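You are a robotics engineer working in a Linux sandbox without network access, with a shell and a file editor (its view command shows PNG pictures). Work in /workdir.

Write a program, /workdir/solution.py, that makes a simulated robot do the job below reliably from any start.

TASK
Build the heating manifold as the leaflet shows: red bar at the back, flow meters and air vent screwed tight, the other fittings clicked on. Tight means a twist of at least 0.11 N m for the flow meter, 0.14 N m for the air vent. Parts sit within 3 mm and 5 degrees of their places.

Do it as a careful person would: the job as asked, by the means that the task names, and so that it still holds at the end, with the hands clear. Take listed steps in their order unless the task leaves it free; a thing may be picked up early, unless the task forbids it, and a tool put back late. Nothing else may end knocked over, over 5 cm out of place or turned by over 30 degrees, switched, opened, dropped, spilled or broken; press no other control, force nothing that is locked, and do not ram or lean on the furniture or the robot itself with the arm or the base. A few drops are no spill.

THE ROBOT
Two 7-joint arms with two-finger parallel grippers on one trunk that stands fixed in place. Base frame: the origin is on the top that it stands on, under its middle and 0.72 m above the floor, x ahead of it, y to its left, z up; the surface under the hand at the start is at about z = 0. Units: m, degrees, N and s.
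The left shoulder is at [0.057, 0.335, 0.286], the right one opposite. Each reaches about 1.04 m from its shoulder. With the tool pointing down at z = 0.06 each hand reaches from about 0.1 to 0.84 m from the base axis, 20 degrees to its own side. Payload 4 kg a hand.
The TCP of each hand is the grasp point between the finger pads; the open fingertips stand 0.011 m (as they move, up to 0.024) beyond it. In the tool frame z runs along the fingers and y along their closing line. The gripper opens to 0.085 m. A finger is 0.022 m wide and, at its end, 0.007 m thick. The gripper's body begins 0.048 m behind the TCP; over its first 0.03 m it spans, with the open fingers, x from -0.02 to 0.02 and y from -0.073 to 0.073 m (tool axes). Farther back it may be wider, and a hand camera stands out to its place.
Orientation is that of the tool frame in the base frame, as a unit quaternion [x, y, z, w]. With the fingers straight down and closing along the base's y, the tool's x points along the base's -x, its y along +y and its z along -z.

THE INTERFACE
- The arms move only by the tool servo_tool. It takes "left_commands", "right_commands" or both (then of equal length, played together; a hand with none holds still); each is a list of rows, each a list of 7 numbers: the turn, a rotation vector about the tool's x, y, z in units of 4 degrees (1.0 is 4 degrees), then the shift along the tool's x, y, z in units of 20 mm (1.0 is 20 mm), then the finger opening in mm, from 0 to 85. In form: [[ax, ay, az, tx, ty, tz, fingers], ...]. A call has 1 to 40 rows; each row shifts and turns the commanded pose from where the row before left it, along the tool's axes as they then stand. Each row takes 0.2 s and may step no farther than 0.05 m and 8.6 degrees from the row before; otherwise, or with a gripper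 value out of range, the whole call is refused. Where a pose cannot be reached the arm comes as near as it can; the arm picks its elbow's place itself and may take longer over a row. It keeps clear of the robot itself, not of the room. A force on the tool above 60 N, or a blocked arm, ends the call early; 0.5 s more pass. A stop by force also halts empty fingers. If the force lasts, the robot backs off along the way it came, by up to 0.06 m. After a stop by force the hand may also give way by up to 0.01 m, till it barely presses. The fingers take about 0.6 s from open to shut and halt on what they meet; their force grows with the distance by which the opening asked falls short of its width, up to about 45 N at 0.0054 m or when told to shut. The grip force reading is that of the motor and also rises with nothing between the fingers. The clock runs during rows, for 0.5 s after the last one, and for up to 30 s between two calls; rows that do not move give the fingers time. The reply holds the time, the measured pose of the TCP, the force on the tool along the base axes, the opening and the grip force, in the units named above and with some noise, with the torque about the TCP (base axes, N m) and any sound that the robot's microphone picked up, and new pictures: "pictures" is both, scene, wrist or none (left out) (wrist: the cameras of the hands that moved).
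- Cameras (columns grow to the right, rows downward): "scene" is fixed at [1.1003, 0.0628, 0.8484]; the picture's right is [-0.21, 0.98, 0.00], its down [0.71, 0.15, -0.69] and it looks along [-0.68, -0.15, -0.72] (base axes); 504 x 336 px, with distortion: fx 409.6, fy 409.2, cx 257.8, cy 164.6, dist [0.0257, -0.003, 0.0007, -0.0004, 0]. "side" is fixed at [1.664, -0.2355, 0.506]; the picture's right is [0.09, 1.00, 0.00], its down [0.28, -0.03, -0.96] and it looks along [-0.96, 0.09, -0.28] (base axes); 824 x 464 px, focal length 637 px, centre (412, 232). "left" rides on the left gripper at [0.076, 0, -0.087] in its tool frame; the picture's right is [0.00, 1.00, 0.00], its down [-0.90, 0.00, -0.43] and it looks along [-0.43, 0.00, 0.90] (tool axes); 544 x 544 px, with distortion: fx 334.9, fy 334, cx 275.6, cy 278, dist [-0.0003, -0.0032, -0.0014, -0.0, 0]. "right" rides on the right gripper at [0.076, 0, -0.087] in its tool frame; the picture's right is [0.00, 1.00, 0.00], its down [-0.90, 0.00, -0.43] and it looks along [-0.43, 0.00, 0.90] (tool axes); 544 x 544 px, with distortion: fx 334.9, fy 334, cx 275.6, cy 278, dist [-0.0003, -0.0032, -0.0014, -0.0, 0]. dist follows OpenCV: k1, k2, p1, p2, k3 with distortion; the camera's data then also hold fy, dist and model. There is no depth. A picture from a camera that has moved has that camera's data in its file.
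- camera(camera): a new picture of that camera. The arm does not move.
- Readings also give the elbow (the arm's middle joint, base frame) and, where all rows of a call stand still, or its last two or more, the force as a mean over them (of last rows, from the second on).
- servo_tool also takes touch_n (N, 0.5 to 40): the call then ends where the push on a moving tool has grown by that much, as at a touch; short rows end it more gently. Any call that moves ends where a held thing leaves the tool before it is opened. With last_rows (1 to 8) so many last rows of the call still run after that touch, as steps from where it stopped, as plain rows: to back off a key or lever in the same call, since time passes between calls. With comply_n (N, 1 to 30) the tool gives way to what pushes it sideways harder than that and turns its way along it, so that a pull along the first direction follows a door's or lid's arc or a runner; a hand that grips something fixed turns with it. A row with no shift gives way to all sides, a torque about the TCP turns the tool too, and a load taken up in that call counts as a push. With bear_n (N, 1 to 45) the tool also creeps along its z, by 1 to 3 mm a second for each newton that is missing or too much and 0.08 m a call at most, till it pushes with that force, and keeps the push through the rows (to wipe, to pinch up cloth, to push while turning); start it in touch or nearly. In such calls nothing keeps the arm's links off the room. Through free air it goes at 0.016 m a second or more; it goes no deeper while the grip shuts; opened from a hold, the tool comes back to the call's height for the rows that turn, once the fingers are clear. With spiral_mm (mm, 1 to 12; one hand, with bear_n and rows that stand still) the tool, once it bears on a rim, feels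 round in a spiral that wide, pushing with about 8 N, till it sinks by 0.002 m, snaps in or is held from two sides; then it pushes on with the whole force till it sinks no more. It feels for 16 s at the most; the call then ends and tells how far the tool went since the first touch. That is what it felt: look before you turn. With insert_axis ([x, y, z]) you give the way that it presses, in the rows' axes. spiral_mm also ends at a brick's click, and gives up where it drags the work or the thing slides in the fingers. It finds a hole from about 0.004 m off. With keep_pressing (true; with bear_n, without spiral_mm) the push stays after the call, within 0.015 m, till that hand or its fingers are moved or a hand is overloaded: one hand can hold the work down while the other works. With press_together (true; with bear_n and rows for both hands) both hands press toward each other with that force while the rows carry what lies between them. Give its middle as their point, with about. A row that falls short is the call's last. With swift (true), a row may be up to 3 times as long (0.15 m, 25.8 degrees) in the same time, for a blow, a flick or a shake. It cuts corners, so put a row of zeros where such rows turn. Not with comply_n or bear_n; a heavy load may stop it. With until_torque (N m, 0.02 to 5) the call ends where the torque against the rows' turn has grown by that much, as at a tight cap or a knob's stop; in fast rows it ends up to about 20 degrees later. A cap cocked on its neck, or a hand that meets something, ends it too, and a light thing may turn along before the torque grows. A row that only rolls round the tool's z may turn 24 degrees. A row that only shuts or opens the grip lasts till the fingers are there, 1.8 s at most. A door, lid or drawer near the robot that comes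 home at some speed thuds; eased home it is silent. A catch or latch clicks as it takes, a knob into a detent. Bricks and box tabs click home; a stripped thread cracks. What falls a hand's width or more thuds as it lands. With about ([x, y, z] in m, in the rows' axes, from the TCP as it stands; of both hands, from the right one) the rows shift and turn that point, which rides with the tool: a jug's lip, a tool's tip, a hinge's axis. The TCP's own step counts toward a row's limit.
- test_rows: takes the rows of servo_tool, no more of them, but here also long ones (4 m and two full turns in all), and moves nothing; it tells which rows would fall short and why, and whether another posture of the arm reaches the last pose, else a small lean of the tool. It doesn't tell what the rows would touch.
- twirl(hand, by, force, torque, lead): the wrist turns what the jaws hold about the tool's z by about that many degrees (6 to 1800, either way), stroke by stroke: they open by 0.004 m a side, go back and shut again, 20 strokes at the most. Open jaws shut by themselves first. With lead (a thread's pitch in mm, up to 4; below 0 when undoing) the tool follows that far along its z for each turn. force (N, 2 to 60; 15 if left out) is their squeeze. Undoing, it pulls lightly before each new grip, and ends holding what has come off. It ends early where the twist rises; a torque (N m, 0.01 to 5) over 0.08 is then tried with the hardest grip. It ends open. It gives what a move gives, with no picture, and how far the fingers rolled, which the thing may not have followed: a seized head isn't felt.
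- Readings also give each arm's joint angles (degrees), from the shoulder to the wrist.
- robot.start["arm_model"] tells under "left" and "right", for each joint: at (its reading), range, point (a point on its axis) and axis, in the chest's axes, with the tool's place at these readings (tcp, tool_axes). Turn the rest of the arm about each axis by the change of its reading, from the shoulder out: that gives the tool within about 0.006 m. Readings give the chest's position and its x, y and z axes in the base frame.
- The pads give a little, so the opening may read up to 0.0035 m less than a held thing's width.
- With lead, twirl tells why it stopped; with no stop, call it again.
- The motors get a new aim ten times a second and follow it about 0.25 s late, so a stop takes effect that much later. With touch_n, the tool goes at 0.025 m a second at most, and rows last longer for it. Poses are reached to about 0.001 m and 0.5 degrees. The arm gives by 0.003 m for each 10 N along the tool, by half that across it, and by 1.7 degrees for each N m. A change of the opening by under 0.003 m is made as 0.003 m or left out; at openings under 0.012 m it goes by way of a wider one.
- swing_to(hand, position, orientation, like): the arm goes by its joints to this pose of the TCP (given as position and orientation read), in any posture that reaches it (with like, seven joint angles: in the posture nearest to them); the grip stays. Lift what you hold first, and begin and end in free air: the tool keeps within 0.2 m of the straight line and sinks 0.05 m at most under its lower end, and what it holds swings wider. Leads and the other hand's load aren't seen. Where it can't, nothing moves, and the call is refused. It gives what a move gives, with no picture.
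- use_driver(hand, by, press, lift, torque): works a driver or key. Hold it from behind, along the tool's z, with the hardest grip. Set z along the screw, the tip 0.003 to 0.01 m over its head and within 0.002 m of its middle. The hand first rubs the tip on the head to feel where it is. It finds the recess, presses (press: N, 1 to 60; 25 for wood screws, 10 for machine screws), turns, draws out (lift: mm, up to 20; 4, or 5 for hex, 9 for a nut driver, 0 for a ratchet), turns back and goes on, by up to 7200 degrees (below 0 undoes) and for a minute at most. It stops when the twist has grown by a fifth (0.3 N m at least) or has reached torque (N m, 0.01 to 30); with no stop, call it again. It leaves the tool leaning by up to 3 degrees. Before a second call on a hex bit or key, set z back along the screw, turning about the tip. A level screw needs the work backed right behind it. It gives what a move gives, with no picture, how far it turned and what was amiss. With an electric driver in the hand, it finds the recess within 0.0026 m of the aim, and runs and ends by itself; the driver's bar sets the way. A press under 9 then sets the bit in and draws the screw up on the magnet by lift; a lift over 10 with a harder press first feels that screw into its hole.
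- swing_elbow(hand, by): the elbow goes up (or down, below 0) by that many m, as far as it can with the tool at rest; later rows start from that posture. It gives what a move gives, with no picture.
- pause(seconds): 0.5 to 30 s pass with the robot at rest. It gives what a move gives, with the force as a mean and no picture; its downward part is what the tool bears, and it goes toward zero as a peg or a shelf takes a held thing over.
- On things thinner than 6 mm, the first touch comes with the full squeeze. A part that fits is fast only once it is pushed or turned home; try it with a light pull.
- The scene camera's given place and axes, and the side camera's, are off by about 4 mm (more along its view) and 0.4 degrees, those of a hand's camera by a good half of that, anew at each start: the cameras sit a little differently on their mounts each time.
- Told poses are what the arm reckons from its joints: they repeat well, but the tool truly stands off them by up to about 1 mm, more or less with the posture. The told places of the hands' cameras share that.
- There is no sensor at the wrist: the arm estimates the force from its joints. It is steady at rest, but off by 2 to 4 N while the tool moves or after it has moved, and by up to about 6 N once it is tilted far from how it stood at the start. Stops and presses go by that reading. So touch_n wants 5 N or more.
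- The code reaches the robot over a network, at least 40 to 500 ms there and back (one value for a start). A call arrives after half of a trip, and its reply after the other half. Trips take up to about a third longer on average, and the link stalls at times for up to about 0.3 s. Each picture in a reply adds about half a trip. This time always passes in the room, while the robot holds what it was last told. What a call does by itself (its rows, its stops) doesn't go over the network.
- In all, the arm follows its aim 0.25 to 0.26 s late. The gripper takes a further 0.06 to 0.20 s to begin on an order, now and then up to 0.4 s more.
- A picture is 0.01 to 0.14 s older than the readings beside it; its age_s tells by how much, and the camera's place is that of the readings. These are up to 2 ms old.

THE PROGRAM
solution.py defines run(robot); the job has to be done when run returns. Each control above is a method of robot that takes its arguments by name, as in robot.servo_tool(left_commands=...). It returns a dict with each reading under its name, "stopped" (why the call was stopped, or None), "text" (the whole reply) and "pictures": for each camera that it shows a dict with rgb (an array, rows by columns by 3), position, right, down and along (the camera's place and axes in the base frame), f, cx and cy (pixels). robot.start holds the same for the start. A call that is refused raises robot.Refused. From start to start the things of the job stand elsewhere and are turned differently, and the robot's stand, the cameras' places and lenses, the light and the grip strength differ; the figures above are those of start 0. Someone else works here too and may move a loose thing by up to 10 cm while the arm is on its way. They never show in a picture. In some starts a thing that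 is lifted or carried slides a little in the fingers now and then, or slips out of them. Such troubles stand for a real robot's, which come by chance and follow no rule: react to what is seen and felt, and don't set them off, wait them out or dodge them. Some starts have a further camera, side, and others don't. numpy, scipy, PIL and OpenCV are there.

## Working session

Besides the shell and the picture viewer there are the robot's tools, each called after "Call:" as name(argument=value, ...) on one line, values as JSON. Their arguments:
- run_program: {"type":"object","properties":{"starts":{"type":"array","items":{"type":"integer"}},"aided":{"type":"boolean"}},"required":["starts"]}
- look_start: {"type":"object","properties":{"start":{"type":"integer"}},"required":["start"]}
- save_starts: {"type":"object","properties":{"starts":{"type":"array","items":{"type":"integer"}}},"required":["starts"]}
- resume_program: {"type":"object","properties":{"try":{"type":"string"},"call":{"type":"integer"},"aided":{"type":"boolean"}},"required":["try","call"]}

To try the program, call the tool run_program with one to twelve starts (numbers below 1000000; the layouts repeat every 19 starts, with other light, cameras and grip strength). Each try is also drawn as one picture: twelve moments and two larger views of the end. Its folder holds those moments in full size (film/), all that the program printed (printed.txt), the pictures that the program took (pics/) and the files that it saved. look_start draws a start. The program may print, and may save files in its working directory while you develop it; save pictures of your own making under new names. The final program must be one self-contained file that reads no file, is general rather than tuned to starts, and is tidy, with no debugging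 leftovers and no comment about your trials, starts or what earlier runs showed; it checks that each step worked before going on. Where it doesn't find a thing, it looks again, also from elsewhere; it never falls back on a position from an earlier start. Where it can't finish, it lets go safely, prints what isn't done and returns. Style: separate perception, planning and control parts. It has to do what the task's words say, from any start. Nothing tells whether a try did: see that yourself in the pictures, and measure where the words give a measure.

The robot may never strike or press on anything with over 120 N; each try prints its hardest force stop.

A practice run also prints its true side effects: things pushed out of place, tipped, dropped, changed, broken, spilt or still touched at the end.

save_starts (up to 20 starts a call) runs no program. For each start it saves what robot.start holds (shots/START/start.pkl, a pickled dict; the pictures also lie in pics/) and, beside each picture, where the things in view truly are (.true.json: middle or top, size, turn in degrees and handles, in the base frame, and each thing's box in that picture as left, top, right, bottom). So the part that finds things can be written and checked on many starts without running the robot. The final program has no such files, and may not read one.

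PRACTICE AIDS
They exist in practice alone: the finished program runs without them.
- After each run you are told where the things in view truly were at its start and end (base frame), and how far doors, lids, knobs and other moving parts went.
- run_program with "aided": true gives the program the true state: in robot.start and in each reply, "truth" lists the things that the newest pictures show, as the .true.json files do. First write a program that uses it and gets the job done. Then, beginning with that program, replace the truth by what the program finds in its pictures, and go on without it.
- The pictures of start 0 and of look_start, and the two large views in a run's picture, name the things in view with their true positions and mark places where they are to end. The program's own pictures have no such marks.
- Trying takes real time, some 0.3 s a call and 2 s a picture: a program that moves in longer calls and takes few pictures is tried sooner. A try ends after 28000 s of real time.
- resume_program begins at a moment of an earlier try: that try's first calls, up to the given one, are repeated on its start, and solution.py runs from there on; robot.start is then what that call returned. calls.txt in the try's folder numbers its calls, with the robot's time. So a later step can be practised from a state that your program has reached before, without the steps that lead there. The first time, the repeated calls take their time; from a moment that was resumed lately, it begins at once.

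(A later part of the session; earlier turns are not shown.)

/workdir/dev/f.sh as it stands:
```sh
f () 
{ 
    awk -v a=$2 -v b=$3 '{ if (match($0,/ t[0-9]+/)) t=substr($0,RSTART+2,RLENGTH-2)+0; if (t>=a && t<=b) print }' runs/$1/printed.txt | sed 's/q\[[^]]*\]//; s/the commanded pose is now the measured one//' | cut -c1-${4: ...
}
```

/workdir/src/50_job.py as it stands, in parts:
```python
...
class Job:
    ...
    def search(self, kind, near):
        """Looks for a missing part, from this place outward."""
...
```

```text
                                                                                                                                                                                                                                                                                                                                                                                                                                                                                                                                                                                                                                                                                                                                                                                                                                                                                                                                                                                                                                                                                                                                                                                                                                                                                                                                                                                                                                                                                                                                                                                                                                                                                                                                                                                                                                                                                                                                        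                                                                                                                                                                                                                                                                                                                                                                                                                                                                                                                                                                                                                         
END t1454 real 2227 cpu 20 open 0

start 11: the simulator could not run this start; take another

start 15: the program ran to its end; ended at 20 s after 7 calls; force stops 0; side effects: none; picture: runs/022_start15/film.png
truly, at the start (base frame, m): flow bar middle [0.518, 0.009, 0.056], turned 135.0 degrees; return bar middle [0.569, 0.06, 0.056], turned 135.0 degrees; bar clamp middle [0.679, -0.17, 0.031], turned 135.0 degrees; bar clamp middle [0.713, -0.204, 0.031], turned 135.0 degrees; bar clamp middle [0.747, -0.238, 0.031], turned 135.0 degrees; bar clamp middle [0.781, -0.272, 0.031], turned 135.0 degrees; flow meter middle [0.223, 0.067, 0.052], turned 135.0 degrees; valve actuator middle [0.564, -0.277, 0.044], turned 135.0 degrees; flow meter middle [0.179, 0.111, 0.052], turned 135.0 degrees; valve actuator middle [0.617, -0.33, 0.044], turned 135.0 degrees; flow meter middle [0.135, 0.155, 0.052], turned 135.0 degrees; valve actuator middle [0.617, -0.224, 0.044], turned 135.0 degrees; flow meter middle [0.271, 0.115, 0.052], turned 135.0 degrees; valve actuator middle [0.67, -0.277, 0.044], turned 135.0 degrees; dial thermometer middle [0.336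, 0.187, 0.033], turned 135.0 degrees; red valve handle middle [0.746, -0.124, 0.028], turned 135.0 degrees
truly, at the end (base frame, m): flow bar middle [0.518, 0.009, 0.056], turned 135.0 degrees; return bar middle [0.569, 0.06, 0.056], turned 135.0 degrees; bar clamp middle [0.679, -0.17, 0.031], turned 135.0 degrees; bar clamp middle [0.713, -0.204, 0.031], turned 135.0 degrees; bar clamp middle [0.747, -0.238, 0.031], turned 135.0 degrees; bar clamp middle [0.781, -0.272, 0.031], turned 135.0 degrees; flow meter middle [0.223, 0.067, 0.052], turned 135.0 degrees; valve actuator middle [0.564, -0.277, 0.044], turned 135.0 degrees; flow meter middle [0.179, 0.111, 0.052], turned 135.0 degrees; valve actuator middle [0.617, -0.33, 0.044], turned 135.0 degrees; flow meter middle [0.135, 0.155, 0.052], turned 135.0 degrees; valve actuator middle [0.617, -0.224, 0.044], turned 135.0 degrees; flow meter middle [0.271, 0.115, 0.052], turned 135.0 degrees; valve actuator middle [0.67, -0.277, 0.044], turned 135.0 degrees; dial thermometer middle [0.336, 0.187, 0.033], turned 135.0 degrees; red valve handle middle [0.746, -0.124, 0.028], turned 135.0 degrees
                                                                                                                                                                                                                                                                                                                                                                                                                                                                                                                                                                                                                                                                                                                                                                                                                                                                                                                                                                                                                                                                                                                                                                                                                                                                       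                                                                                                                                                                                                                                                                                                                                                                                                                                                                                                                                                                                                                                                                                                                                                                                                                                                                                                                                                                                                                                                                                                                                                                                                                                                                                              
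END t20 real 18 cpu 1 open 19

start 17: the program ran to its end; ended at 1573 s after 461 calls; force stops 0; side effects: none; picture: runs/022_start17/film.png
truly, at the start (base frame, m): flow bar middle [0.518, 0.009, 0.056], turned 135.0 degrees; return bar middle [0.569, 0.06, 0.056], turned 135.0 degrees; bar clamp middle [0.679, -0.17, 0.031], turned 135.0 degrees; bar clamp middle [0.713, -0.204, 0.031], turned 135.0 degrees; bar clamp middle [0.747, -0.238, 0.031], turned 135.0 degrees; bar clamp middle [0.781, -0.272, 0.031], turned 135.0 degrees; flow meter middle [0.223, 0.067, 0.052], turned 135.0 degrees; valve actuator middle [0.564, -0.277, 0.044], turned 135.0 degrees; flow meter middle [0.179, 0.111, 0.052], turned 135.0 degrees; valve actuator middle [0.617, -0.33, 0.044], turned 135.0 degrees; flow meter middle [0.135, 0.155, 0.052], turned 135.0 degrees; valve actuator middle [0.617, -0.224, 0.044], turned 135.0 degrees; flow meter middle [0.271, 0.115, 0.052], turned 135.0 degrees; valve actuator middle [0.67, -0.277, 0.044], turned 135.0 degrees; dial thermometer middle [0.336, 0.187, 0.033], turned 135.0 degrees; red valve handle middle [0.746, -0.124, 0.028], turned 135.0 degrees
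truly, at the end (base frame, m): flow bar middle [0.399, -0.11, 0.066], turned 135.0 degrees; return bar middle [0.458, -0.051, 0.066], turned 135.0 degrees; bar clamp middle [0.357, 0.051, 0.076], turned -46.0 degrees; bar clamp middle [0.297, -0.009, 0.076], turned 135.0 degrees; bar clamp middle [0.514, -0.106, 0.076], turned 135.0 degrees; bar clamp middle [0.454, -0.166, 0.076], turned -45.0 degrees; flow meter middle [0.393, -0.105, 0.113], turned 137.0 degrees; valve actuator middle [0.382, 0.025, 0.106], turned 135.0 degrees; flow meter middle [0.358, -0.07, 0.113], turned 137.0 degrees; valve actuator middle [0.417, -0.01, 0.106], turned 135.0 degrees; flow meter middle [0.323, -0.035, 0.113], turned 138.0 degrees; valve actuator middle [0.453, -0.045, 0.106], turned 135.0 degrees; flow meter middle [0.429, -0.14, 0.113], turned 137.0 degrees; valve actuator middle [0.488, -0.081, 0.106], turned 135.0 degrees; dial thermometer middle [0.542, -0.133, 0.094], turned 134.0 degrees; red valve handle middle [0.511, -0.222, 0.1], turned 135.0 degrees
                                                                                                                                                                                                                                                                                                                                                                                                                                                                                                                                                                                                                                                                                                                                                                                                                                                                                                                                                                                                                                                                                                                                                                                                                                                                                                                                                                                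                                                                                                                                                                                                                                                                                                                                                                                                                                                                                                                                                                                                                                                                                                                                                                                                                                                                                                                                                                                                                                                                                                                                                                                 
END t1572 real 2387 cpu 20 open 0

start 18: the program ran to its end; ended at 1672 s after 499 calls; force stops 0; side effects: none; picture: runs/022_start18/film.png
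truly, at the start (base frame, m): flow bar middle [0.573, 0.14, 0.056], turned 90.0 degrees; return bar middle [0.645, 0.14, 0.056], turned 90.0 degrees; bar clamp middle [0.56, -0.1, 0.031], turned 90.0 degrees; bar clamp middle [0.56, -0.148, 0.031], turned 90.0 degrees; bar clamp middle [0.56, -0.196, 0.031], turned 90.0 degrees; bar clamp middle [0.56, -0.244, 0.031], turned 90.0 degrees; flow meter middle [0.405, 0.39, 0.052], turned 90.0 degrees; valve actuator middle [0.403, -0.095, 0.044], turned 90.0 degrees; flow meter middle [0.405, 0.452, 0.052], turned 90.0 degrees; valve actuator middle [0.403, -0.17, 0.044], turned 90.0 degrees; flow meter middle [0.405, 0.514, 0.052], turned 90.0 degrees; valve actuator middle [0.478, -0.095, 0.044], turned 90.0 degrees; flow meter middle [0.473, 0.39, 0.052], turned 90.0 degrees; valve actuator middle [0.478, -0.17, 0.044], turned 90.0 degrees; dial thermometer middle [0.57, 0.395, 0.033], turned 90.0 degrees; red valve handle middle [0.64, -0.115, 0.028], turned 90.0 degrees
truly, at the end (base frame, m): flow bar middle [0.404, 0.141, 0.066], turned 90.0 degrees; return bar middle [0.488, 0.14, 0.066], turned 90.0 degrees; bar clamp middle [0.488, 0.284, 0.076], turned 90.0 degrees; bar clamp middle [0.404, 0.284, 0.076], turned 90.0 degrees; bar clamp middle [0.488, 0.062, 0.076], turned -90.0 degrees; bar clamp middle [0.404, 0.062, 0.076], turned 90.0 degrees; flow meter middle [0.404, 0.148, 0.113], turned 92.0 degrees; valve actuator middle [0.488, 0.247, 0.106], turned 90.0 degrees; flow meter middle [0.404, 0.198, 0.113], turned 91.0 degrees; valve actuator middle [0.488, 0.197, 0.106], turned 90.0 degrees; flow meter middle [0.404, 0.248, 0.113], turned 92.0 degrees; valve actuator middle [0.488, 0.147,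 0.106], turned 90.0 degrees; flow meter middle [0.404, 0.098, 0.113], turned 91.0 degrees; valve actuator middle [0.489, 0.097, 0.106], turned 85.0 degrees; dial thermometer middle [0.489, 0.022, 0.094], turned 90.0 degrees; red valve handle middle [0.405, -0.018, 0.1], turned 90.0 degrees
                                                                                                                                                                                                                                                                                                                                                                                                                                                                                                                                                                                                                                                                                                                                                                                                                                                                                                                                                                                                                                                                                                                                                                                                                                                                                                                                                                                                                                                                                                                                                                                                                                                                                                                                                                                                                                                                                                                                                                                                                                                                                                                                                                                            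                                                                                                                                                                                                                                                                                                                                                                     
END t1672 real 2498 cpu 20 open 0

start 35: the program ran to its end; ended at 1634 s after 494 calls; force stops 0; side effects: none; picture: runs/022_start35/film.png
truly, at the start (base frame, m): flow bar middle [0.523, 0.09, 0.056], turned 90.0 degrees; return bar middle [0.595, 0.09, 0.056], turned 90.0 degrees; bar clamp middle [0.51, -0.15, 0.031], turned 90.0 degrees; bar clamp middle [0.51, -0.198, 0.031], turned 90.0 degrees; bar clamp middle [0.51, -0.246, 0.031], turned 90.0 degrees; bar clamp middle [0.51, -0.294, 0.031], turned 90.0 degrees; flow meter middle [0.355, 0.34, 0.052], turned 90.0 degrees; valve actuator middle [0.353, -0.145, 0.044], turned 90.0 degrees; flow meter middle [0.355, 0.402, 0.052], turned 90.0 degrees; valve actuator middle [0.353, -0.22, 0.044], turned 90.0 degrees; flow meter middle [0.355, 0.464, 0.052], turned 90.0 degrees; valve actuator middle [0.428, -0.145, 0.044], turned 90.0 degrees; flow meter middle [0.423, 0.34, 0.052], turned 90.0 degrees; valve actuator middle [0.428, -0.22, 0.044], turned 90.0 degrees; dial thermometer middle [0.52, 0.345, 0.033], turned 90.0 degrees; red valve handle middle [0.59, -0.165, 0.028], turned 90.0 degrees
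truly, at the end (base frame, m): flow bar middle [0.353, 0.09, 0.066], turned 90.0 degrees; return bar middle [0.438, 0.09, 0.066], turned 90.0 degrees; bar clamp middle [0.438, 0.234, 0.076], turned -90.0 degrees; bar clamp middle [0.354, 0.234, 0.076], turned 90.0 degrees; bar clamp middle [0.438, 0.012, 0.076], turned -90.0 degrees; bar clamp middle [0.354, 0.012, 0.076], turned -90.0 degrees; flow meter middle [0.353, 0.098, 0.113], turned 94.0 degrees; valve actuator middle [0.438, 0.197, 0.106], turned 86.0 degrees; flow meter middle [0.353, 0.148, 0.113], turned 92.0 degrees; valve actuator middle [0.438, 0.147, 0.106], turned 90.0 degrees; flow meter middle [0.353, 0.198, 0.113], turned 92.0 degrees; valve actuator middle [0.438, 0.097, 0.106], turned 91.0 degrees; flow meter middle [0.354, 0.048, 0.113], turned 137.0 degrees; valve actuator middle [0.438, 0.047, 0.106], turned 90.0 degrees; dial thermometer middle [0.439, -0.028, 0.094], turned 90.0 degrees; red valve handle middle [0.354, -0.068, 0.1], turned 90.0 degrees
                                                                                                                                                                                                                                                                                                                                                                                                                                                                                                                                                                                                                                                                                                                                                                                                                                                                                                                                                                                                                                                                                                                                                                                                                                                                                                                                                                                                      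                                                                                                                                                                                                                                                                                                                                                                                                                                                                                                                                                                                                                                                                                                                                                                                                                                                                                                                                                                                                                                                                                                                                                           
END t1634 real 2460 cpu 22 open 0

start 40: the program ran to its end; ended at 1526 s after 472 calls; force stops 0; side effects: none; picture: runs/022_start40/film.png
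truly, at the start (base frame, m): flow bar middle [0.518, 0.01, 0.056], turned 135.0 degrees; return bar middle [0.569, 0.06, 0.056], turned 135.0 degrees; bar clamp middle [0.679, -0.17, 0.031], turned 135.0 degrees; bar clamp middle [0.713, -0.204, 0.031], turned 135.0 degrees; bar clamp middle [0.747, -0.238, 0.031], turned 135.0 degrees; bar clamp middle [0.781, -0.272, 0.031], turned 135.0 degrees; flow meter middle [0.223, 0.067, 0.052], turned 135.0 degrees; valve actuator middle [0.564, -0.277, 0.044], turned 135.0 degrees; flow meter middle [0.179, 0.111, 0.052], turned 135.0 degrees; valve actuator middle [0.617, -0.33, 0.044], turned 135.0 degrees; flow meter middle [0.135, 0.155, 0.052], turned 135.0 degrees; valve actuator middle [0.617, -0.224, 0.044], turned 135.0 degrees; flow meter middle [0.271, 0.115, 0.052], turned 135.0 degrees; valve actuator middle [0.67, -0.277, 0.044], turned 135.0 degrees; dial thermometer middle [0.336, 0.187, 0.033], turned 135.0 degrees; red valve handle middle [0.746, -0.124, 0.028], turned 135.0 degrees
truly, at the end (base frame, m): flow bar middle [0.399, -0.111, 0.066], turned 135.0 degrees; return bar middle [0.458, -0.05, 0.066], turned 135.0 degrees; bar clamp middle [0.357, 0.051, 0.076], turned 135.0 degrees; bar clamp middle [0.297, -0.009, 0.076], turned -45.0 degrees; bar clamp middle [0.514, -0.106, 0.076], turned -45.0 degrees; bar clamp middle [0.454, -0.166, 0.076], turned -45.0 degrees; flow meter middle [0.394, -0.106, 0.113], turned 136.0 degrees; valve actuator middle [0.382, 0.025, 0.106], turned 129.0 degrees; flow meter middle [0.359, -0.07, 0.113], turned 139.0 degrees; valve actuator middle [0.417, -0.01, 0.106], turned 135.0 degrees; flow meter middle [0.323, -0.035, 0.113], turned 138.0 degrees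; valve actuator middle [0.453, -0.045, 0.106], turned 135.0 degrees; flow meter middle [0.43, -0.141, 0.113], turned 138.0 degrees; valve actuator middle [0.488, -0.08, 0.106], turned 135.0 degrees; dial thermometer middle [0.542, -0.133, 0.094], turned 135.0 degrees; red valve handle middle [0.512, -0.222, 0.1], turned 135.0 degrees
                                                                                                                                                                                                                                                                                                                                                                                                                                                                                                                                                                                                                                                                                                                                                                                                                                                                                                                                                                                                                                                                                                                                                                                                                                                                                                                                                                                                                                                                                                                                                                                                                                                                                                                                                                                                                                                                                                                                                                                                                                                                                                                                               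                                                                                                                                                                                                                                                                                                                                                                                                                  
END t1526 real 2350 cpu 20 open 0

start 42: the program ran to its end; ended at 1529 s after 483 calls; force stops 0; side effects: none; picture: runs/022_start42/film.png
truly, at the start (base frame, m): flow bar middle [0.573, 0.14, 0.056], turned 90.0 degrees; return bar middle [0.645, 0.14, 0.056], turned 90.0 degrees; bar clamp middle [0.56, -0.1, 0.031], turned 90.0 degrees; bar clamp middle [0.56, -0.148, 0.031], turned 90.0 degrees; bar clamp middle [0.56, -0.196, 0.031], turned 90.0 degrees; bar clamp middle [0.56, -0.244, 0.031], turned 90.0 degrees; flow meter middle [0.405, 0.39, 0.052], turned 90.0 degrees; valve actuator middle [0.403, -0.095, 0.044], turned 90.0 degrees; flow meter middle [0.405, 0.452, 0.052], turned 90.0 degrees; valve actuator middle [0.403, -0.17, 0.044], turned 90.0 degrees; flow meter middle [0.405, 0.514, 0.052], turned 90.0 degrees; valve actuator middle [0.478, -0.095, 0.044], turned 90.0 degrees; flow meter middle [0.473, 0.39, 0.052], turned 90.0 degrees; valve actuator middle [0.478, -0.17, 0.044], turned 90.0 degrees; dial thermometer middle [0.57, 0.395, 0.033], turned 90.0 degrees; red valve handle middle [0.64, -0.115, 0.028], turned 90.0 degrees
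truly, at the end (base frame, m): flow bar middle [0.404, 0.141, 0.066], turned 90.0 degrees; return bar middle [0.488, 0.14, 0.066], turned 90.0 degrees; bar clamp middle [0.488, 0.284, 0.076], turned 91.0 degrees; bar clamp middle [0.404, 0.284, 0.076], turned 90.0 degrees; bar clamp middle [0.488, 0.062, 0.076], turned -90.0 degrees; bar clamp middle [0.404, 0.062, 0.076], turned -90.0 degrees; flow meter middle [0.404, 0.148, 0.113], turned 93.0 degrees; valve actuator middle [0.488, 0.247, 0.106], turned 90.0 degrees; flow meter middle [0.404, 0.198, 0.113], turned 93.0 degrees; valve actuator middle [0.488, 0.197, 0.106], turned 90.0 degrees; flow meter middle [0.404, 0.248, 0.113], turned 93.0 degrees; valve actuator middle [0.488, 0.147, 0.106], turned 90.0 degrees; flow meter middle [0.404, 0.098, 0.113], turned 91.0 degrees; valve actuator middle [0.488, 0.097, 0.106], turned 90.0 degrees; dial thermometer middle [0.489, 0.022, 0.094], turned 90.0 degrees; red valve handle middle [0.405, -0.018, 0.1], turned 90.0 degrees
                                                                                                                                                                                                                                                                                                                                                                                                                                                                                                                                                                                                                                                                                                                                                                                                                                                                                                                                                                                                                                                                                                                                                                                                                                                                                                                                                                                                        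                                                                                                                                                                                                                                                                                                                                                                                                                                                                                                                                                                                                                                                                                                                                                                                                                                                                                                                                                                                                                                                                                                                                                         
END t1529 real 2349 cpu 20 open 0

start 45: the program ran to its end; ended at 1557 s after 492 calls; force stops 0; side effects: none; picture: runs/022_start45/film.png
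truly, at the start (base frame, m): flow bar middle [0.518, 0.009, 0.056], turned 135.0 degrees; return bar middle [0.569, 0.06, 0.056], turned 135.0 degrees; bar clamp middle [0.679, -0.17, 0.031], turned 135.0 degrees; bar clamp middle [0.713, -0.204, 0.031], turned 135.0 degrees; bar clamp middle [0.747, -0.238, 0.031], turned 135.0 degrees; bar clamp middle [0.781, -0.272, 0.031], turned 135.0 degrees; flow meter middle [0.223, 0.067, 0.052], turned 135.0 degrees; valve actuator middle [0.564, -0.277, 0.044], turned 135.0 degrees; flow meter middle [0.179, 0.111, 0.052], turned 135.0 degrees; valve actuator middle [0.617, -0.33, 0.044], turned 135.0 degrees; flow meter middle [0.135, 0.155, 0.052], turned 135.0 degrees; valve actuator middle [0.617, -0.224, 0.044], turned 135.0 degrees; flow meter middle [0.271, 0.115, 0.052], turned 135.0 degrees; valve actuator middle [0.67, -0.277, 0.044], turned 135.0 degrees; dial thermometer middle [0.336, 0.187, 0.033], turned 135.0 degrees; red valve handle middle [0.746, -0.124, 0.028], turned 135.0 degrees
truly, at the end (base frame, m): flow bar middle [0.391, -0.118, 0.066], turned 136.0 degrees; return bar middle [0.45, -0.058, 0.066], turned 137.0 degrees; bar clamp middle [0.346, 0.042, 0.076], turned -44.0 degrees; bar clamp middle [0.288, -0.019, 0.076], turned -44.0 degrees; bar clamp middle [0.506, -0.111, 0.076], turned -44.0 degrees; bar clamp middle [0.448, -0.172, 0.076], turned -43.0 degrees; flow meter middle [0.386, -0.113, 0.113], turned 138.0 degrees; valve actuator middle [0.372, 0.016, 0.106], turned 137.0 degrees; flow meter middle [0.349, -0.078, 0.113], turned 138.0 degrees; valve actuator middle [0.409, -0.018, 0.106], turned 136.0 degrees; flow meter middle [0.313, -0.044, 0.113], turned 139.0 degrees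; valve actuator middle [0.445, -0.053, 0.106], turned 137.0 degrees; flow meter middle [0.422, -0.147, 0.113], turned 138.0 degrees; valve actuator middle [0.481, -0.087, 0.106], turned 135.0 degrees; dial thermometer middle [0.536, -0.138, 0.094], turned 137.0 degrees; red valve handle middle [0.506, -0.227, 0.1], turned 134.0 degrees
                                                                                                                                                                                                                                                                                                                                                                                                                                                                                                                                                                                                                                                                                                                                                                                                                                                                                                                                                                                                                                                                                                                                                                                                                                                                                                                                                                                                                                                                                                                                                                                                                                                                                                                                                                                                                                                                                                                                                                                                                                                                                                                                             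                                                                                                                                                                                                                                                                                                                                                                                                                    
END t1556 real 2452 cpu 23 open 0

start 47: the program ran to its end; ended at 1423 s after 463 calls; force stops 0; side effects: none; picture: runs/022_start47/film.png
truly, at the start (base frame, m): flow bar middle [0.518, 0.009, 0.056], turned 135.0 degrees; return bar middle [0.569, 0.06, 0.056], turned 135.0 degrees; bar clamp middle [0.679, -0.17, 0.031], turned 135.0 degrees; bar clamp middle [0.713, -0.204, 0.031], turned 135.0 degrees; bar clamp middle [0.747, -0.238, 0.031], turned 135.0 degrees; bar clamp middle [0.781, -0.272, 0.031], turned 135.0 degrees; flow meter middle [0.223, 0.067, 0.052], turned 135.0 degrees; valve actuator middle [0.564, -0.277, 0.044], turned 135.0 degrees; flow meter middle [0.179, 0.111, 0.052], turned 135.0 degrees; valve actuator middle [0.617, -0.33, 0.044], turned 135.0 degrees; flow meter middle [0.135, 0.155, 0.052], turned 135.0 degrees; valve actuator middle [0.617, -0.224, 0.044], turned 135.0 degrees; flow meter middle [0.271, 0.115, 0.052], turned 135.0 degrees; valve actuator middle [0.67, -0.277, 0.044], turned 135.0 degrees; dial thermometer middle [0.336, 0.187, 0.033], turned 135.0 degrees; red valve handle middle [0.746, -0.124, 0.028], turned 135.0 degrees
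truly, at the end (base frame, m): flow bar middle [0.399, -0.111, 0.066], turned 135.0 degrees; return bar middle [0.458, -0.051, 0.066], turned 135.0 degrees; bar clamp middle [0.357, 0.051, 0.076], turned -45.0 degrees; bar clamp middle [0.297, -0.009, 0.076], turned -45.0 degrees; bar clamp middle [0.514, -0.106, 0.076], turned 135.0 degrees; bar clamp middle [0.454, -0.166, 0.076], turned -45.0 degrees; flow meter middle [0.394, -0.106, 0.113], turned 137.0 degrees; valve actuator middle [0.382, 0.025, 0.106], turned 136.0 degrees; flow meter middle [0.359, -0.07, 0.113], turned 137.0 degrees; valve actuator middle [0.417, -0.01, 0.106], turned 136.0 degrees; flow meter middle [0.323, -0.035, 0.113], turned 139.0 degrees; valve actuator middle [0.453, -0.046, 0.106], turned 136.0 degrees; flow meter middle [0.429, -0.141, 0.113], turned 137.0 degrees; valve actuator middle [0.488, -0.081, 0.106], turned 136.0 degrees; dial thermometer middle [0.542, -0.133, 0.094], turned 135.0 degrees; red valve handle middle [0.512, -0.222, 0.1], turned 135.0 degrees
                                                                                                                                                                                                                                                                                                                                                                                                                                                                                                                                                                                                                                                                                                                                                                                                                                                                                                                                                                                                                                                                                                                                                                                                                                                                                                                                                                              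                                                                                                                                                                                                                                                                                                                                                                                                                                                                                                                                                                                                                                                                                                                                                                                                                                                                                                                                                                                                                                                                                                                                                                                   
END t1423 real 2207 cpu 20 open 0
```

```bash
cd /workdir; . dev/f.sh; for r in runs/022_*; do echo "-- $r"; grep -h 'MISHAP\|Trace\|SLID\|spiral\|DET plate' $r/printed.txt | sed 's/q\[[^]]*\]//' | cut -c1-200; done; grep -v '^ *$' runs/022_start15/printed.txt | cut -c1-260
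```

```text
-- runs/022_start13
  DET plate 0.1s (399.2,-53.2,18.0|135.1|0.0,-0.0)
!! MISHAP the bar clamp is not where it was t298
-- runs/022_start15
  DET plate 0.1s (407.5,-60.8,18.0|135.1|-0.0,0.0)
!! MISHAP the left arm fell short of its aim t20
-- runs/022_start17
  DET plate 0.1s (395.8,-52.4,18.0|135.4|0.0,-0.0)
-- runs/022_start18
  DET plate 0.1s (450.0,160.6,18.0|90.4|-0.0,0.0)
!! MISHAP the bar clamp is not where it was t325
  HELD bar clamp SLID (122.5,-38.7,80.7|-0.3|0.2,0.1) d[-0.  -0.   2.8] rot[-0. -0.  0.] err[ 0.5  0.2 -0.1] tilt 0 s 0.14 0.77
-- runs/022_start35
  DET plate 0.2s (399.1,127.2,18.0|90.1|0.0,-0.0)
!! MISHAP the right arm was stopped: stopped in row 11 (right hand): the held thing left the tool; the commanded pose is now the measured one t1574
-- runs/022_start40
  DET plate 0.1s (401.2,-70.7,18.0|135.3|-0.0,0.0)
-- runs/022_start42
  DET plate 0.1s (439.8,186.4,18.0|90.1|0.0,-0.0)
-- runs/022_start45
  DET plate 0.1s (398.8,-57.5,18.0|134.9|0.0,-0.0)
    r t1170 2r bear_n,spiral_mm,insert_axis (-81.8,-47.2,122.4|-2.1|-0.5,0.0) F[ 0.  -0.3  6.2] g40.0  the right tool went since the first touch: [-0.0004, 0.0004, 0.0]
  HELD dial thermometer SLID (-116.9,33.6,161.0|0.3|-4.0,-0.4) d[-0.4 -0.3 -1.1] rot[ 0.  -4.1 -0. ] err[-336.7  151.6  140.9] tilt 0 s 0.32 0.41 0.58
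  HELD dial thermometer SLID (-153.0,-40.2,86.6|-0.2|-17.0,0.5) d[-4.9  0.2 -9.7] rot[ -0.  -17.5   0.2] err[-2.3 -0.4  1. ] tilt 7 s 0.25 0.26 0.51
    r t1526 2r bear_n,spiral_mm,insert_axis (-189.8,-40.1,120.2|0.6|19.7,0.7) F[0.3 0.8 2.5] g16.1  the right tool went since the first touch: [0.002, 0.0001, -0.0085] | stopped in row 2 (right hand):
-- runs/022_start47
  DET plate 0.1s (404.8,-55.3,18.0|134.8|-0.0,0.0)
-- runs/022_start8
  DET plate 0.1s (443.9,171.4,18.0|89.8|-0.0,-0.0)
-- runs/022_start9
  DET plate 0.1s (406.3,-65.3,18.0|135.1|-0.0,0.0)
    r t195 2r bear_n,spiral_mm,insert_axis (-18.1,38.6,78.4|180.0|0.7,-0.1) F[-2.5  0.9  0.1] g32.0  the right tool went since the first touch: [-0.0011, -0.0002, -0.0004]
    l t5 23r  (384.1,596.6,385.1|83.8|0.0,0.2) F[-0.9 -0.1 -0.8] g85.0 q[ 92 -39  85  77  40 104  99] 
    r t9 15r  (377.6,-604.6,384.9|43.1|-0.0,0.1) F[ 0.9 -2.  -0.9] g85.0 q[-33  14  12  76  -3  90 -93] 
  DET plate 0.1s (407.5,-60.8,18.0|135.1|-0.0,0.0)
    l t16 38r  (62.6,-103.4,383.8|-1.6|0.1,0.0) F[-0.3 -0.6 -1.5] g85.0 q[175 -39  95  68  40 104 -20] left hand out of reach, approached as far as the arm can: row 31 (row 31: joint 1 at its end (1 is at the shoulder); short by 0.019 m and 2.0 degrees)
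    l t18 6r  (51.3,-89.9,259.8|0.2|-0.2,-0.2) F[-0.8  0.9  1.6] g85.0 q[175 -46 100  85  45  87 -30] 
    l t19 16r  (43.7,-90.1,260.6|3.9|0.3,-0.0) F[ 0.6  0.5 -2.9] g85.0 q[175 -53  90  84  53  94 -39] left hand out of reach, approached as far as the arm can: row 2 (row 2: joint 1 at its end (1 is at the shoulder); short by 0.006 m and 3.0 degrees)
    l t20 13r  (41.7,-90.6,261.5|4.9|0.4,-0.3) F[ 1.3  1.5 -0.3] g85.0 q[175 -53  90  84  53  93 -40] left hand out of reach, approached as far as the arm can: row 1 (row 1: joint 1 at its end (1 is at the shoulder); short by 0.011 m and 6.0 degrees)
!! MISHAP the left arm fell short of its aim t20
the left arm fell short of its aim
END t20 real 18 cpu 1 open 19
```

```bash
cd /workdir && . dev/f.sh; grep -h '^==\|LOC plate\|CAL' runs/022_start45/printed.txt | awk '/^==/{print; n=0; next} n<1{print; n++}' | cut -c1-130 | head -44; python - <<'E'
import glob,re,numpy as np
for f in sorted(glob.glob('/workdir/runs/022_*/printed.txt')):
    Q={'l':[],'r':[]}
    for l in open(f):
        m=re.search(r'^    (.) t\d+ (.*)q\[([^\]]*)\]',l)
        if m: Q[m.group(1)].append([int(x) for x in m.group(3).split()])
    print(f.split('/')[-2],*[f"{k} first{q[0]} min{np.min(q,0)[:6].tolist()} max{np.max(q,0)[:6].tolist()}".replace(' ','') for k,q in Q.items() if q])
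E
```

```text
  CAL [-1.73, 1.03, -2.71] [0.17, 0.07, -0.42] (-4.0,-2.1,18.0|0.6|-0.0,-0.0) s0.86
== flow bar at (0, 42) mm on the plate t139.1 real 145
  LOC plate+0 (-4.4,-3.1,16.2|-0.0|-0.0,-0.0) d[ 1.3  1.8 -1.8] s0.87
== return bar at (0, -42) mm on the plate t200.1 real 215
  LOC plate+1 (-4.3,-3.3,16.6|0.1|-0.0,-0.0) d[ 0.2 -0.3 -1.4] s0.80
== bar clamp at (111, 42) mm on the plate t247.3 real 275
  LOC plate+2 (-4.9,-3.0,16.7|0.1|-0.0,-0.0) d[-0.5  0.5 -1.3] s0.71
== bar clamp at (111, -42) mm on the plate t296.4 real 356
  LOC plate+3 (-4.5,-3.6,17.4|0.1|-0.0,0.0) d[-0.1 -0.8 -0.6] s0.72
== bar clamp at (-111, 42) mm on the plate t343.6 real 434
  LOC plate+4 (-3.2,-4.1,17.3|0.1|-0.0,0.0) d[ 1.2 -0.4 -0.7] s0.79
== bar clamp at (-111, -42) mm on the plate t393.1 real 520
  LOC plate+5 (-4.2,-3.8,17.6|0.1|-0.0,0.0) d[-0.4 -0.4 -0.4] s0.73
== flow meter at (-75, 0) mm on the flow bar t438.4 real 594
  LOC plate+6 (-4.0,-3.9,17.3|0.1|-0.0,0.0) d[-0.   0.1 -0.7] s0.82
== flow meter at (-25, 0) mm on the flow bar t565.2 real 822
  LOC plate+7 (-4.6,-4.6,17.7|0.1|-0.0,0.0) d[ 0.5 -0.3 -0.3] s0.78
== flow meter at (25, 0) mm on the flow bar t693.2 real 1046
  LOC plate+8 (-4.8,-5.7,17.9|0.1|-0.0,0.0) d[ 0.1 -0.9 -0.1] s0.57
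== flow meter at (75, 0) mm on the flow bar t823.1 real 1265
  LOC plate+9 (-4.3,-5.6,17.4|0.1|-0.0,0.0) d[ 0.5 -0.4 -0.6] s0.68
== air vent at (145, 0) mm on the flow bar t976.9 real 1517
  LOC plate+10 (-4.1,-5.4,17.4|0.1|-0.0,0.0) d[ 0.6 -0.2 -0.6] s0.63
== valve actuator at (-75, 0) mm on the return bar t1122.1 real 1741
  LOC plate+11 (-6.6,-4.7,18.2|0.1|-0.0,0.0) d[-1.6  0.6  0.2] s0.59
== valve actuator at (-25, 0) mm on the return bar t1180.9 real 1852
  LOC plate+12 (-6.6,-5.6,18.2|0.1|-0.0,0.0) d[ 0.4 -0.3  0.2] s0.63
== valve actuator at (25, 0) mm on the return bar t1225.8 real 1922
  LOC plate+13 (-6.5,-6.0,18.3|0.1|-0.0,0.0) d[0.5 0.  0.3] s0.71
== valve actuator at (75, 0) mm on the return bar t1275.0 real 1997
  LOC plate+14 (-6.5,-6.4,18.6|0.1|-0.0,0.0) d[ 0.6 -0.4  0.6] s0.72
== dial thermometer at (-150, 0) mm on the flow bar t1321.7 real 2062
  LOC plate+15 (-7.3,0.6,18.3|0.1|-0.0,0.0) d[-0.5  6.9  0.3] s0.60
== dial thermometer at (-150, 0) mm on the return bar t1370.2 real 2138
  LOC plate+16 (-6.6,3.6,17.8|0.1|-0.0,0.0) d[ 1.   2.8 -0.2] s0.43
== red valve handle at (-192, 0) mm on the flow bar t1451.8 real 2289
  LOC plate+17 (-7.0,3.8,18.2|0.1|-0.0,0.0) d[0.1 0.9 0.2] s0.40
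== blue valve handle at (-192, 0) mm on the return bar t1494.4 real 2357
  LOC plate+18 (-8.4,3.1,18.9|0.1|-0.0,0.0) d[-0.2 -0.5  0.9] s0.59
022_start13 lfirst[-40,14,2,76,0,90,98]min[-40,14,-50,53,-6,67]max[47,51,19,91,36,90] rfirst[-36,14,7,75,-2,90,101]min[-36,14,-75,30,-46,40]max[95,76,75,112,70,100]
022_start15 lfirst[92,-39,85,77,40,104,99]min[92,-53,85,68,40,87]max[175,-39,100,85,53,104] rfirst[-33,14,12,76,-3,90,-93]min[-33,14,12,76,-3,90]max[-33,14,12,76,-3,90]
022_start17 lfirst[-62,17,-29,74,8,91,106]min[-62,15,-64,53,1,67]max[39,56,-6,91,48,93] rfirst[-25,15,23,76,-6,91,-94]min[-28,15,-80,30,-46,41]max[95,78,75,113,63,101]
022_start18 lfirst[-24,15,24,76,-6,91,-93]min[-61,15,-88,32,-6,30]max[46,71,24,122,58,91] rfirst[-11,17,43,75,-12,92,102]min[-14,16,0,61,-49,43]max[67,57,62,104,0,92]
022_start35 lfirst[-4,19,54,76,-15,92,-93]min[-47,14,-99,45,-44,26]max[88,64,72,132,62,95] rfirst[-8,18,47,76,-13,92,102]min[-14,16,2,55,-47,39]max[76,56,68,117,-1,92]
022_start40 lfirst[-82,27,-70,74,25,95,103]min[-82,16,-72,54,6,68]max[35,58,-19,88,54,96] rfirst[-43,15,-3,74,1,91,100]min[-43,15,-82,32,-46,40]max[95,74,74,112,63,101]
022_start42 lfirst[-11,17,42,76,-11,92,-94]min[-48,15,-88,32,-18,31]max[48,69,42,122,59,92] rfirst[-9,18,46,76,-13,92,102]min[-14,17,4,61,-52,47]max[69,56,63,104,-3,92]
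022_start45 lfirst[-69,19,-41,74,12,92,102]min[-69,15,-65,51,3,68]max[37,57,-14,90,49,94] rfirst[-46,15,-8,75,2,90,100]min[-46,15,-57,29,-47,38]max[96,72,76,112,43,95]
022_start47 lfirst[-77,22,-56,74,18,93,104]min[-77,15,-71,56,5,66]max[34,57,-18,89,52,95] rfirst[-43,15,-3,75,1,90,100]min[-43,15,-53,31,-46,40]max[95,74,74,113,40,95]
022_start8 lfirst[-12,17,42,76,-11,92,-97]min[-56,14,-90,33,-28,30]max[48,70,42,122,59,92] rfirst[-9,17,45,76,-12,92,102]min[-13,17,4,62,-52,44]max[68,57,63,104,-3,92]
022_start9 lfirst[-37,15,5,75,-2,90,99]min[-37,15,-48,55,-9,67]max[49,50,21,89,34,91] rfirst[-35,14,8,76,-2,90,-93]min[-35,14,-90,30,-46,40]max[95,78,75,113,73,103]
```

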